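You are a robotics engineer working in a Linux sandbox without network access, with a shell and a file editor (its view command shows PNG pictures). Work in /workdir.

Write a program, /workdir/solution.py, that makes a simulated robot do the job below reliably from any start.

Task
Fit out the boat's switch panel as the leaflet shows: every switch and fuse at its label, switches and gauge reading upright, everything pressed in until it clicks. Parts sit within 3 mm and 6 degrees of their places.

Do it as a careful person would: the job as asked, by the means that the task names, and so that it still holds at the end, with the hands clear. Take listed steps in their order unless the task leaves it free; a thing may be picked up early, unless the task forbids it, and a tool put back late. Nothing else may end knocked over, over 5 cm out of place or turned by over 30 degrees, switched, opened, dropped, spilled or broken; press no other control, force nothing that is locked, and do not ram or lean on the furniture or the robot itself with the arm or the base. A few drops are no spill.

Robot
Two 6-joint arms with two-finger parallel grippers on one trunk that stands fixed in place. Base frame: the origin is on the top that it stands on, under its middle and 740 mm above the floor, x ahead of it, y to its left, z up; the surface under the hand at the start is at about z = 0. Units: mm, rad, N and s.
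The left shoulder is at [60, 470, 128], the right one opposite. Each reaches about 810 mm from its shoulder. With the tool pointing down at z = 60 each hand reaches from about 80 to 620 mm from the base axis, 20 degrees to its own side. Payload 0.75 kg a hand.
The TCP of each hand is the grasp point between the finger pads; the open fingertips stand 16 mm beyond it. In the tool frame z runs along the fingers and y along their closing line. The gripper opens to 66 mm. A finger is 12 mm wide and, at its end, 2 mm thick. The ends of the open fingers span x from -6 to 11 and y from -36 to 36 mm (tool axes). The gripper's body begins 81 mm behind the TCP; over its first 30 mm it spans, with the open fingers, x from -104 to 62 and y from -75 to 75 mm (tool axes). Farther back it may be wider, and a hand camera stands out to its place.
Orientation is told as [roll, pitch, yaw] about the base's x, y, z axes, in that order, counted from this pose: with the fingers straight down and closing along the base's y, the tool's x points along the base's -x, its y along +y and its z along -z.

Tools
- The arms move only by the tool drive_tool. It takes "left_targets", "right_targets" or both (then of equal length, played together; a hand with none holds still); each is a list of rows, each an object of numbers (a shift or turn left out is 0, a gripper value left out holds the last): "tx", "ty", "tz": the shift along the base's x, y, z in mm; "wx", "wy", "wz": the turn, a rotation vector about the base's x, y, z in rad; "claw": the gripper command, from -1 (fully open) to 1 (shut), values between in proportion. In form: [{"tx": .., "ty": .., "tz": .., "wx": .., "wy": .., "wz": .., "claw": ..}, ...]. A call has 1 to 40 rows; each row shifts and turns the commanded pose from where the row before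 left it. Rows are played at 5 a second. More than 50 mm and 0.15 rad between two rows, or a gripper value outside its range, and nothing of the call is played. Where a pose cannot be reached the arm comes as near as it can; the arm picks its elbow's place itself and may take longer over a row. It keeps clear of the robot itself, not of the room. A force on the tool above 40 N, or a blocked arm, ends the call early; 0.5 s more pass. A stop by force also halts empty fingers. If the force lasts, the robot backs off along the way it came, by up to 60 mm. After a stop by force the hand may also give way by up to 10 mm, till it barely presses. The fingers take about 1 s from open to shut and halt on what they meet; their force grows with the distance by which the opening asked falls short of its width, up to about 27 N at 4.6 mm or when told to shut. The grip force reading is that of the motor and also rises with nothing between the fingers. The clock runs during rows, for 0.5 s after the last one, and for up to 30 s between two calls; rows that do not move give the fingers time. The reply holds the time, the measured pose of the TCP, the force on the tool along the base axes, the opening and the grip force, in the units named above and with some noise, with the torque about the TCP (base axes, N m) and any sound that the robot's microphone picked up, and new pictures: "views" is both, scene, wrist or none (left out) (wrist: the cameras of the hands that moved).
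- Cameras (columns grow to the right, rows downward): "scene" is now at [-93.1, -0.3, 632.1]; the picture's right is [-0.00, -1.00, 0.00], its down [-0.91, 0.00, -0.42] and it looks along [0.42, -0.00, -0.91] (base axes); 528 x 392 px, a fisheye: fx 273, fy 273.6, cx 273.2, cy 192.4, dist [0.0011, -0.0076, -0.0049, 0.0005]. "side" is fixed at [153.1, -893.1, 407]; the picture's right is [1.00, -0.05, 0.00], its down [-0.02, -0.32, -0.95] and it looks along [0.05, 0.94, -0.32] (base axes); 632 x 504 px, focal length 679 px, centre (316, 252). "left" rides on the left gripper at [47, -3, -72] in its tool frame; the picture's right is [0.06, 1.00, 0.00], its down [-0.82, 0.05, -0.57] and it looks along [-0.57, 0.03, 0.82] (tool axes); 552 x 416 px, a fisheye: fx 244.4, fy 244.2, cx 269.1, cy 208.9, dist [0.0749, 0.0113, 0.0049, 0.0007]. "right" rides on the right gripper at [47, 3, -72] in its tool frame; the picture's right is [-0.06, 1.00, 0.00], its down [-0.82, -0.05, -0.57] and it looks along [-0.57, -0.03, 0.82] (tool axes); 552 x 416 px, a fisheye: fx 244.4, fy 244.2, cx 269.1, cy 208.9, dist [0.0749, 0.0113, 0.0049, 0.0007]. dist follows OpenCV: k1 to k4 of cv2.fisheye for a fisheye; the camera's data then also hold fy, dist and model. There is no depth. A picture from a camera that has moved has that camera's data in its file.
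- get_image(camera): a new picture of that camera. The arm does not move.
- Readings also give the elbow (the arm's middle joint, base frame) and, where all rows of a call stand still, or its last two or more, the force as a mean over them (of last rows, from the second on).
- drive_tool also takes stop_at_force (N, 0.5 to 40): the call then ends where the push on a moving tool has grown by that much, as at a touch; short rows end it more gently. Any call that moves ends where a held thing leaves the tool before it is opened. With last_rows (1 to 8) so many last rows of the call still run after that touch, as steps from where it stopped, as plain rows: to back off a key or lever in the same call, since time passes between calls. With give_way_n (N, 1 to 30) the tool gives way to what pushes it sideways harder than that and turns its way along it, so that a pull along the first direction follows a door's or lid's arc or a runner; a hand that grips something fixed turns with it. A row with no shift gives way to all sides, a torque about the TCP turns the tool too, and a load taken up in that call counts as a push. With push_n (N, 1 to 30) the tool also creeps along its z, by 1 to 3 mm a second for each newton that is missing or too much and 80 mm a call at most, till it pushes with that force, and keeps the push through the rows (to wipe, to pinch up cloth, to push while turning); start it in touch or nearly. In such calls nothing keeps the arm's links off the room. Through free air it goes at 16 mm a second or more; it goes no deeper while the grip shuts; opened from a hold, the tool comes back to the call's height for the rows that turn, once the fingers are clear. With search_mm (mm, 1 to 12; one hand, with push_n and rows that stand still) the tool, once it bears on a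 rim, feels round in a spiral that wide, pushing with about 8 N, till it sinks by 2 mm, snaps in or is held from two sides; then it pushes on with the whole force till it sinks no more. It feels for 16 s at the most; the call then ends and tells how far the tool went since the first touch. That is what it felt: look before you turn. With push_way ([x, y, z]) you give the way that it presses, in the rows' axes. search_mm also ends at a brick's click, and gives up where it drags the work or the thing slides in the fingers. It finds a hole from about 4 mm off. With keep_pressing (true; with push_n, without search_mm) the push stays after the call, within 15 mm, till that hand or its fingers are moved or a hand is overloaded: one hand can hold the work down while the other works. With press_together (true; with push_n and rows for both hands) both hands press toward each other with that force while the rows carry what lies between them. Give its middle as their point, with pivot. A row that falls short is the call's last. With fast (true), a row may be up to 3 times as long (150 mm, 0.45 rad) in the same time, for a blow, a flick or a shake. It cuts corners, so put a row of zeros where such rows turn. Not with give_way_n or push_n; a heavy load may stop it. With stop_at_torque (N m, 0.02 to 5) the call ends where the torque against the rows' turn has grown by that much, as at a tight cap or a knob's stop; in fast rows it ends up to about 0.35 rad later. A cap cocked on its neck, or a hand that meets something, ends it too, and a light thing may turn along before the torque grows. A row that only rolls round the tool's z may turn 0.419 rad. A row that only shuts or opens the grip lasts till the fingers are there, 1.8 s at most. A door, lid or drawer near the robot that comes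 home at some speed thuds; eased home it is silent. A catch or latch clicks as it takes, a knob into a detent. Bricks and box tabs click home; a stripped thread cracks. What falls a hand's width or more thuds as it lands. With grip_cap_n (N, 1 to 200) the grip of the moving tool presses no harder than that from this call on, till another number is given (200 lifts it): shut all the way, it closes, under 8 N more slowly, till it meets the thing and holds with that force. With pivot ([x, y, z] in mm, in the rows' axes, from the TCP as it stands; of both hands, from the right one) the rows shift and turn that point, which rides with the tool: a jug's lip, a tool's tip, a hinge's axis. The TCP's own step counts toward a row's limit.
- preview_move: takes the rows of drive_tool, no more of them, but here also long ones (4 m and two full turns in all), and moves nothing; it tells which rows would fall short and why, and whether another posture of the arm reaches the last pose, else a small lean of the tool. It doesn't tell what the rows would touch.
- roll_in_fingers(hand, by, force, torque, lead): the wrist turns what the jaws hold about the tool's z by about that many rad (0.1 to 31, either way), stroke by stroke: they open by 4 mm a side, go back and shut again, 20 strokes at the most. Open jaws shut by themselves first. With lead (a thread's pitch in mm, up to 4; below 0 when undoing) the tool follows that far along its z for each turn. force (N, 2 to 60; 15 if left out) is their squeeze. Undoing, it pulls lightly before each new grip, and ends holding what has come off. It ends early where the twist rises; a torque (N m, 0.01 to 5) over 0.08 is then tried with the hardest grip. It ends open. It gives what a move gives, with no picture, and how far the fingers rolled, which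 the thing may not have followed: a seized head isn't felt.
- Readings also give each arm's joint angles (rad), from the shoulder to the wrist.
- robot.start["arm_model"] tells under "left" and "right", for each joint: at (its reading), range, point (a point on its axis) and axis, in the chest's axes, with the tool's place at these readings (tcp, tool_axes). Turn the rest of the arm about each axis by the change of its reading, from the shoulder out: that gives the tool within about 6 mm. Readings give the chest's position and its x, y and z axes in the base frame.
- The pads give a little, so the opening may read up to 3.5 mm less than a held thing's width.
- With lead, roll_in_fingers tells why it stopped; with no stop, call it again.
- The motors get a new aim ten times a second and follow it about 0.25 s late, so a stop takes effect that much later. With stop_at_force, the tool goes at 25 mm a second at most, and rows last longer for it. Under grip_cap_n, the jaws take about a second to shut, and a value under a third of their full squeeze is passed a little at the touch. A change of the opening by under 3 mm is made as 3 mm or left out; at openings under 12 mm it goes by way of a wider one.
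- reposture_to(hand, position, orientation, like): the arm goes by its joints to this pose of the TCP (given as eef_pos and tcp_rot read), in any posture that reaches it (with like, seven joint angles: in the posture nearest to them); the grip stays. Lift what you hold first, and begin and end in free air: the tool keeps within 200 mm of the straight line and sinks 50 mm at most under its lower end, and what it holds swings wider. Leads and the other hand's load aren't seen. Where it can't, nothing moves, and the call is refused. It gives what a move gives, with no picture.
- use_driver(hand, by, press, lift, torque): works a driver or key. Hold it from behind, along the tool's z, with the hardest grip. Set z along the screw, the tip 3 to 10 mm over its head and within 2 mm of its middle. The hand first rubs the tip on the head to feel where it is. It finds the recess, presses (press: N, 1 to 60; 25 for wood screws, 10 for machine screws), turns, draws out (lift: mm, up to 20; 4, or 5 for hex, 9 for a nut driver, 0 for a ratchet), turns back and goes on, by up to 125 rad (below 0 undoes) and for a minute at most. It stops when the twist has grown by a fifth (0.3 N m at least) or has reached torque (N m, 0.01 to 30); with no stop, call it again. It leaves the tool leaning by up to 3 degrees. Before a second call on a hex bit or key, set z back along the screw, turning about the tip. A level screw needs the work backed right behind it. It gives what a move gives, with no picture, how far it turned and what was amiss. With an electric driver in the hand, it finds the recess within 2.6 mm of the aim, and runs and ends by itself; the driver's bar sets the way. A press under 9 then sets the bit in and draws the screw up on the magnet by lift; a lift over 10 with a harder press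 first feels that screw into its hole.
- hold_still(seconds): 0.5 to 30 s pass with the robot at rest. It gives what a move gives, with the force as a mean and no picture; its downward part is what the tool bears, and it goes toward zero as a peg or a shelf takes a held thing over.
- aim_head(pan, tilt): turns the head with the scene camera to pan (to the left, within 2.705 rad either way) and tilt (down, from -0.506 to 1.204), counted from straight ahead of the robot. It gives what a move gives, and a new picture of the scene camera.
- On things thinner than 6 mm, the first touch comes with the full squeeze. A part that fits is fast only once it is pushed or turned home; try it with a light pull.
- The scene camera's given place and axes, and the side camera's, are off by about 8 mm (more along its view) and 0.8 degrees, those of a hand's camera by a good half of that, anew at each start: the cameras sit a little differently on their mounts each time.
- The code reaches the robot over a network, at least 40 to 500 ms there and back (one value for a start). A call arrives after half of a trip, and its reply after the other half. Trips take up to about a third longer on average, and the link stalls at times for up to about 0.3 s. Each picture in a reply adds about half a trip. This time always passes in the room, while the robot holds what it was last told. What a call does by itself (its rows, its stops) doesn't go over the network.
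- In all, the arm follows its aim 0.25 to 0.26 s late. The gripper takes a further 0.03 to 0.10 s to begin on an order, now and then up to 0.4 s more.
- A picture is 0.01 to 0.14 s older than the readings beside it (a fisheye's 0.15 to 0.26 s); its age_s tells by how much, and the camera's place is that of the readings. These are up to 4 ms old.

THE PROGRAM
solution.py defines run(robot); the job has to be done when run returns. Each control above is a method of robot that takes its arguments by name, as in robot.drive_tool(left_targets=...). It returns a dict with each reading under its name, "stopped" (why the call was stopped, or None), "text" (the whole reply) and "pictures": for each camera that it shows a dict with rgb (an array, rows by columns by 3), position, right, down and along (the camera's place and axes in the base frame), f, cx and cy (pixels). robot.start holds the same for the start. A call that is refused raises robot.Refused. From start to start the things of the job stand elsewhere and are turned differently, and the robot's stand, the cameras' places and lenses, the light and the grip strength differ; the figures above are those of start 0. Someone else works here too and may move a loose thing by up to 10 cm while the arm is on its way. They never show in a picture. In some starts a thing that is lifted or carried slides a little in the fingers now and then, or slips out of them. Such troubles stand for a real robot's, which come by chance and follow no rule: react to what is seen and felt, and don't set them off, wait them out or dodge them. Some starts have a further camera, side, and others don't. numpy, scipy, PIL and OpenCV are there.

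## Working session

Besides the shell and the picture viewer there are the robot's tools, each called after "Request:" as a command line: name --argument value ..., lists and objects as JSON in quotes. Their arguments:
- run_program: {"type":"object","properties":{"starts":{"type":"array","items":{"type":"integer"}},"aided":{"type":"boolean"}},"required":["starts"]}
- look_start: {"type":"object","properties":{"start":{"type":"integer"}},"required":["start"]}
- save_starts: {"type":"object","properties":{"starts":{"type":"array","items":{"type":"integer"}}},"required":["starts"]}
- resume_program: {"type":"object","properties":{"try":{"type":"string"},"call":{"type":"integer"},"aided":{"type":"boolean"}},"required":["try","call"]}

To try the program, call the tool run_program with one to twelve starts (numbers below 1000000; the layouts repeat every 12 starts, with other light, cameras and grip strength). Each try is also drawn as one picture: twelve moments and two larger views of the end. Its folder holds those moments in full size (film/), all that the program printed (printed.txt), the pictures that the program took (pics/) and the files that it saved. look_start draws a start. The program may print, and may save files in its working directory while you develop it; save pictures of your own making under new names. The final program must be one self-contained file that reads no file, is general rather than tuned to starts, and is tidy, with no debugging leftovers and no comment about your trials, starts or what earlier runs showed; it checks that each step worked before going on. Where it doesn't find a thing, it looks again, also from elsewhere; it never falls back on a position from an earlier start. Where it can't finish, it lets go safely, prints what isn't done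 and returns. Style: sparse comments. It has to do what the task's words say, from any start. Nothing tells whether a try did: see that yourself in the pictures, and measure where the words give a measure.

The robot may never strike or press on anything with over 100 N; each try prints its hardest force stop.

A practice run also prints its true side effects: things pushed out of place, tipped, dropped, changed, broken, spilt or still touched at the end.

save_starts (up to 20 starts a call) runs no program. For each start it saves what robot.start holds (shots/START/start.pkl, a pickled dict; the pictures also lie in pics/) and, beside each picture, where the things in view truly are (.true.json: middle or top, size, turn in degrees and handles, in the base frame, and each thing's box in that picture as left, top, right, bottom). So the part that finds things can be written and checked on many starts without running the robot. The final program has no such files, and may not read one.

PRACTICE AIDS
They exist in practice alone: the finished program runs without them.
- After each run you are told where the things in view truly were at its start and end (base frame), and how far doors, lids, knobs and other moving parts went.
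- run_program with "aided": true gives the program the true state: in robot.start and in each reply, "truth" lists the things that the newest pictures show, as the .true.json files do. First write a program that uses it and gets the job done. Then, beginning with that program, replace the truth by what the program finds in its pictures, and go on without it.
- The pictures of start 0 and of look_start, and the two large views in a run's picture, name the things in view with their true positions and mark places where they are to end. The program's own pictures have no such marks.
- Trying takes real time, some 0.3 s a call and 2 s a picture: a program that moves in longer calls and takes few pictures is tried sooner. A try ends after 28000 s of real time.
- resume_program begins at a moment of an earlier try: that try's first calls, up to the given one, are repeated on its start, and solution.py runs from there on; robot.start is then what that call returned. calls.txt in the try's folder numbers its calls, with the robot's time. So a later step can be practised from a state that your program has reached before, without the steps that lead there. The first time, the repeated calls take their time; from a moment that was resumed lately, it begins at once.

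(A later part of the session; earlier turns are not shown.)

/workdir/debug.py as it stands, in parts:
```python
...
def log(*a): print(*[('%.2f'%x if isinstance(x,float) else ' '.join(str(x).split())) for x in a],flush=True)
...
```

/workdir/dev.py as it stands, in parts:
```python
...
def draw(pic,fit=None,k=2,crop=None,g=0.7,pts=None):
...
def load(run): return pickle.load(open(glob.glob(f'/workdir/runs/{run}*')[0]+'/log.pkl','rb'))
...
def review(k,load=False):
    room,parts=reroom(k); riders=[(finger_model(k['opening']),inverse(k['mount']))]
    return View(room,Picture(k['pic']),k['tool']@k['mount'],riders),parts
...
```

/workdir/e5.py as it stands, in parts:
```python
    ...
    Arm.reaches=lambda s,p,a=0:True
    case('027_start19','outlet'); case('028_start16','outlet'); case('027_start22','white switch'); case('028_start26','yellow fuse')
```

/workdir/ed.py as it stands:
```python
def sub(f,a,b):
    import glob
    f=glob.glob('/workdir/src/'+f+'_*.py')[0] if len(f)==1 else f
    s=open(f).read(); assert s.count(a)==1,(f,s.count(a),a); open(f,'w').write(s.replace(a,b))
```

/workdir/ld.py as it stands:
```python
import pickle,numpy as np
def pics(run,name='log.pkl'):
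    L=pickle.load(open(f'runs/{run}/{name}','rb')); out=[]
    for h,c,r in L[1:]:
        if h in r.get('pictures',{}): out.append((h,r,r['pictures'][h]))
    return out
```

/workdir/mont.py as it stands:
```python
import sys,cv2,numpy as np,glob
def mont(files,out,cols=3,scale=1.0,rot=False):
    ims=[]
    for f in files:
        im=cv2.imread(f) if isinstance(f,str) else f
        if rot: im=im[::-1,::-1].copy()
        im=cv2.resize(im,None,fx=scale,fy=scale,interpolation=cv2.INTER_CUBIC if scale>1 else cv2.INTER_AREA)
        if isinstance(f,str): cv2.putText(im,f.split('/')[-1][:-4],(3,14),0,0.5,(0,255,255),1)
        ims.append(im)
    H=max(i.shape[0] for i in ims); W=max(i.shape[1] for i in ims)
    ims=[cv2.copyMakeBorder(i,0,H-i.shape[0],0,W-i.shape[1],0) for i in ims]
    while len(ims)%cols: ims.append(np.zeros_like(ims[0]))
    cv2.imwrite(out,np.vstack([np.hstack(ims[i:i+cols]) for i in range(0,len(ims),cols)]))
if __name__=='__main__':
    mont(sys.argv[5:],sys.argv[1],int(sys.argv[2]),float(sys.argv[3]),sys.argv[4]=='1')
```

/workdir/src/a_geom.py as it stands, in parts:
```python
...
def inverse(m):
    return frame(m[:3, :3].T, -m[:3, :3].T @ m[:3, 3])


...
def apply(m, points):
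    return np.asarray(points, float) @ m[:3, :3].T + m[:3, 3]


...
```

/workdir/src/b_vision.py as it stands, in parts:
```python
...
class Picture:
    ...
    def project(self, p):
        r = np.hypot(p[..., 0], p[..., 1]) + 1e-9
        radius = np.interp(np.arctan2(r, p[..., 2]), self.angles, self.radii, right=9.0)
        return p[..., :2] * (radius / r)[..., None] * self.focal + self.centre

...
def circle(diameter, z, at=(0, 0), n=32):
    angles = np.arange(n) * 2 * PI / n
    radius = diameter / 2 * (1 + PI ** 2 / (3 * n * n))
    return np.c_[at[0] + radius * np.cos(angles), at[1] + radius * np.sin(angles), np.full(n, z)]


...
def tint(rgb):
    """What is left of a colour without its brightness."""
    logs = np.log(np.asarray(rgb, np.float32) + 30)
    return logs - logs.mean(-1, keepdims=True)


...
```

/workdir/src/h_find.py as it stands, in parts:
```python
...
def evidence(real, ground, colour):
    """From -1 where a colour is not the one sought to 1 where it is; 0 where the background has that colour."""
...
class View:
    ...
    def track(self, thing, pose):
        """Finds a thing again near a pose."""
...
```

View /workdir/v/a.png

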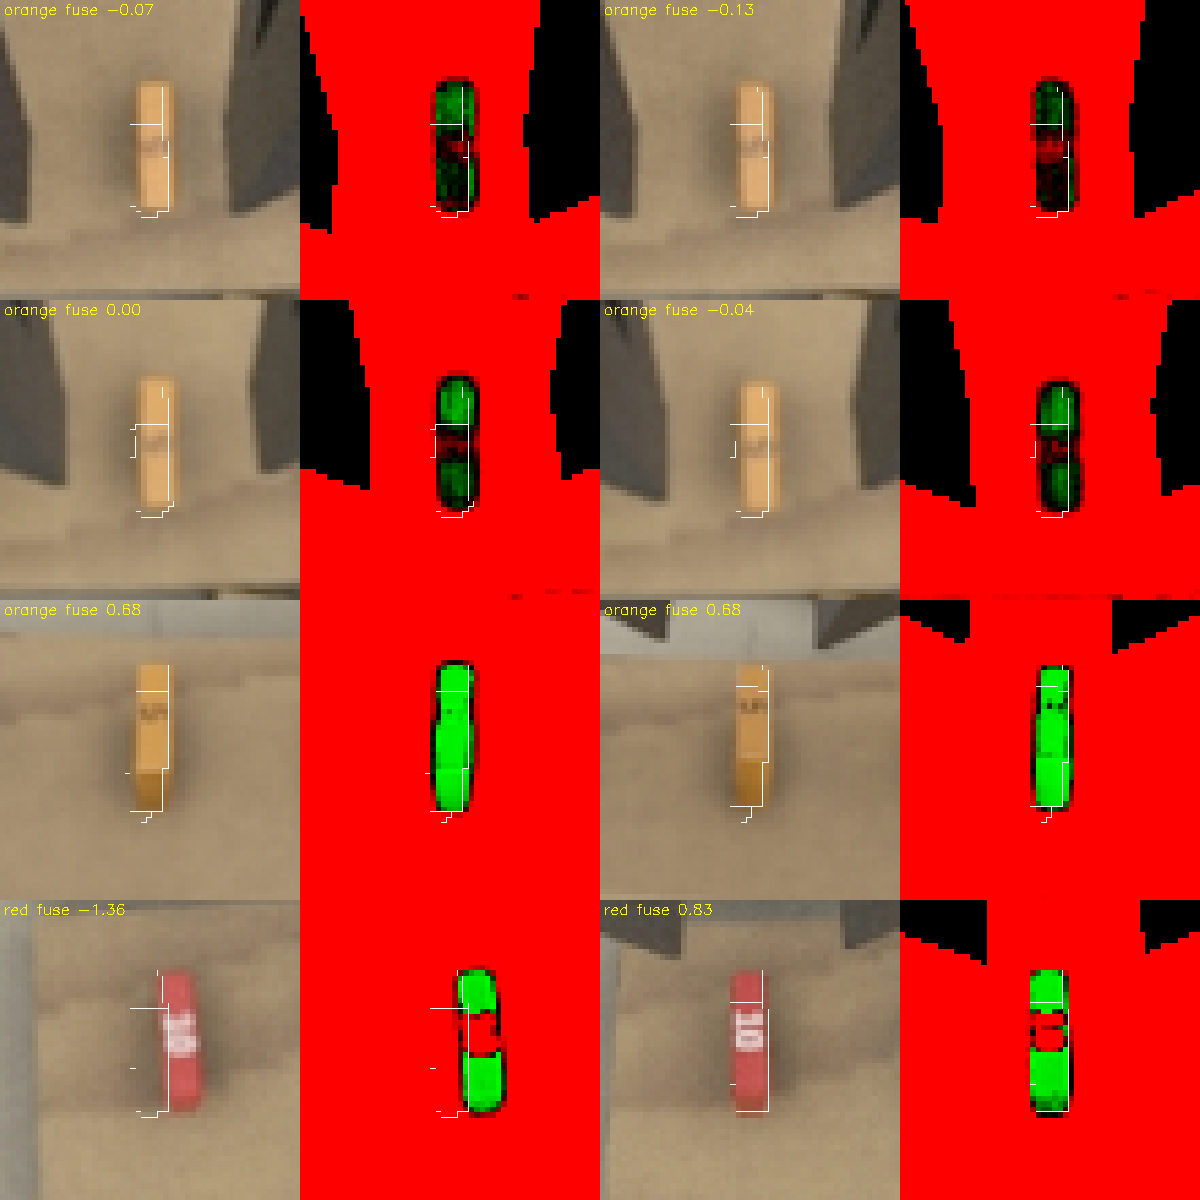

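```bash
cd /workdir && export OMP_NUM_THREADS=1 && cat > b1.py <<'E'
from dev import *
import collections
R=collections.defaultdict(list)
for run in sorted(sum([glob.glob('runs/'+a+'*') for a in sys.argv[1:]],[])):
    seen=collections.Counter()
    for k in load(run[5:]):
        if k['tag']=='pre' and k['poses'][k['part']] is not None:
            seen[k['part']]+=1
            if seen[k['part']]>2: continue
            v,parts=review(k); p=parts[k['part']]
            if p.upright: R[p.name].append((v.track(p,p.pose)[0],run[5:]))
for n,x in R.items():
    x.sort(); print('%-14s'%n,np.percentile([a for a,_ in x],[10,50,90]).round(2),' '.join('%.2f@%s'%(a,b[1:3]+b[-2:]) for a,b in x[:5]))
E
python3 b1.py 027 028 029 > v/b1_old.txt &
cp -r src /tmp/src_before; sleep 20; python3 - <<'E'
from ed import sub
sub('h','''def evidence(real, ground, colour):
    """From -1 where a colour is not the one sought to 1 where it is; 0 where the background has that colour."""
    weight = 0.15 if np.linalg.norm(tint(colour)) > 0.2 else 0.6

    def features(rgb):
        return tint(np.maximum(rgb, 0)) + weight * np.log(np.maximum(rgb, 0) + 30).mean(-1, keepdims=True)

    way, got = features(colour) - features(ground), features(real) - features(ground)
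    size = np.linalg.norm(way, axis=-1) + 1e-3
    share = np.clip(np.sum(got * way, -1) / size ** 2, 0, 1.5)
    off = np.linalg.norm(got - share[..., None] * way, axis=-1) / (0.06 + 0.25 * size * np.maximum(share, 0.5))
    return (2 * np.clip((share - 0.15) / 0.55, 0, 1) * np.exp(-off ** 2 / 2) - 1) * np.clip(size / 0.1 - 0.7, 0, 1)
''','''def evidence(real, ground, colour):
    """From -1 where a colour is not the one sought to 1 where it is; 0 where the background has that colour."""
    vivid = np.linalg.norm(tint(colour)) > 0.2

    def features(rgb):
        rgb = np.maximum(rgb, 0)
        return tint(rgb) + (0.15 if vivid else 0.6) * np.log(rgb + 30).mean(-1, keepdims=True)

    got, signs = features(real) - features(ground), []
    for sheen in (0, 0.045) if vivid else (0,):
        way = features((np.power(colour, 2.2) + sheen * 255 ** 2.2) ** (1 / 2.2)) - features(ground)
        size = np.linalg.norm(way, axis=-1) + 1e-3
        share = np.clip(np.sum(got * way, -1) / size ** 2, 0, 1.5)
        off = np.linalg.norm(got - share[..., None] * way, axis=-1) / (0.06 + 0.25 * size * np.maximum(share, 0.5))
        match = np.clip((share - 0.15) / 0.55, 0, 1) * np.exp(-off ** 2 / 2)
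        signs.append((2 * match - 1) * np.clip(size / 0.1 - 0.7, 0, 1))
    return np.max(signs, 0)
''')
sub('h','''        real = real * np.clip(np.median((ground.sum(2) / (real.sum(2) + 1))[free]) if free.any() else 1, 0.85, 1.6)
''','''        if free.any():
            gains = np.median((ground / (np.abs(real) + 1))[free], 0)
            real = real * np.clip(gains / gains.mean(), 0.93, 1.07) * np.clip(gains.mean(), 0.85, 1.6)
''')
E
python3 b1.py 027 028 029 > v/b1_new.txt; wait; cat v/b1_old.txt; echo; cat v/b1_new.txt
```

```text
red switch     [0.78 0.81 0.86] -0.77@2825 -0.75@2717 0.74@2723 0.78@2719 0.78@2718
white switch   [0.67 0.75 0.84] -0.83@2716 0.58@2717 0.65@2721 0.67@2716 0.67@2914
blue switch    [0.8  0.84 0.88] -0.80@2722 0.75@2718 0.78@2717 0.80@2723 0.80@2922
green switch   [0.73 0.78 0.84] 0.45@2716 0.63@2723 0.72@2922 0.73@2825 0.73@2825
yellow switch  [0.71 0.81 0.87] -0.71@2815 0.70@2723 0.71@2716 0.71@2816 0.72@2922
orange fuse    [0.08 0.79 0.85] -0.02@2914 0.00@2714 0.02@2714 0.06@2826 0.12@2914
purple fuse    [0.82 0.87 0.9 ] 0.80@2825 0.81@2826 0.81@2721 0.81@2826 0.83@2716
red fuse       [0.72 0.77 0.82] 0.69@2826 0.70@2914 0.71@2714 0.72@2714 0.74@2914
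yellow fuse    [0.77 0.84 0.9 ] 0.69@2719 0.73@2825 0.75@2717 0.77@2919 0.77@2816
blue fuse      [0.72 0.86 0.91] 0.66@2826 0.70@2914 0.71@2714 0.72@2826 0.73@2914
gauge          [0.72 0.77 0.8 ] -0.76@2718 0.65@2816 0.71@2719 0.71@2919 0.72@2716
outlet         [0.75 0.79 0.83] -0.65@2719 0.73@2919 0.73@2714 0.75@2914 0.76@2722
dust cap       [0.81 0.91 0.94] 0.76@2919 0.76@2919 0.80@2816 0.81@2816 0.81@2719

red switch     [0.8  0.84 0.89] -0.77@2825 -0.75@2717 0.77@2723 0.80@2718 0.81@2719
white switch   [0.67 0.75 0.84] -0.83@2716 0.55@2717 0.63@2721 0.67@2716 0.67@2914
blue switch    [0.83 0.87 0.91] -0.80@2722 0.79@2718 0.80@2717 0.82@2723 0.83@2716
green switch   [0.78 0.84 0.9 ] 0.46@2716 0.67@2723 0.77@2721 0.78@2825 0.79@2721
yellow switch  [0.79 0.86 0.9 ] -0.71@2815 0.76@2723 0.78@2714 0.79@2716 0.79@2816
orange fuse    [0.72 0.87 0.91] 0.55@2826 0.69@2826 0.70@2714 0.72@2914 0.72@2914
purple fuse    [0.84 0.88 0.91] 0.84@2826 0.84@2718 0.84@2919 0.84@2721 0.85@2717
red fuse       [0.72 0.78 0.82] 0.70@2826 0.70@2914 0.72@2714 0.73@2723 0.73@2826
yellow fuse    [0.88 0.92 0.94] 0.86@2719 0.86@2723 0.88@2715 0.88@2720 0.88@2922
blue fuse      [0.79 0.92 0.94] 0.73@2826 0.76@2914 0.78@2714 0.78@2826 0.80@2914
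gauge          [0.71 0.77 0.81] -0.76@2718 0.64@2816 0.71@2719 0.71@2716 0.71@2919
outlet         [0.75 0.79 0.83] -0.65@2719 0.72@2919 0.73@2714 0.75@2914 0.76@2722
dust cap       [0.85 0.95 0.96] 0.80@2919 0.80@2919 0.84@2719 0.85@2719 0.85@2816
```

```bash
cd /workdir && export OMP_NUM_THREADS=1 && cat > g10.py <<'E'
from dev import *
out=[]
for run,name in (('027_start19','outlet'),('028_start16','outlet'),('027_start16','outlet')):
    K=load(run); last=None; n=0
    for i,k in enumerate(K):
        X=K[min(i+1,len(K)-1)]['poses'][name]
        if X is not None and (last is None or np.linalg.norm(X[:3,3]-last[:3,3])>25) and n<3:
            n+=1; pic=Picture(k['pic']); cam=pic.pose if k['cam']=='scene' else k['tool']@k['mount']
            px=pic.project(apply(inverse(cam)@X,(0,0,19)))
            im=draw(pic,None,1,None,0.6)[::-1,::-1].copy(); cv2.circle(im,tuple(px.astype(int)),16,(0,255,255),1)
            cv2.putText(im,'%s %s %s %s'%(run[-2:],k['tag'],k['part'],X[:3,3].round()),(3,14),0,0.5,(0,255,255),1); out.append(cv2.resize(im,(552,416)))
        last=X if X is not None else last
mont(out,'v/a.png',3)
E
python3 g10.py
```

```text
(no output)
```

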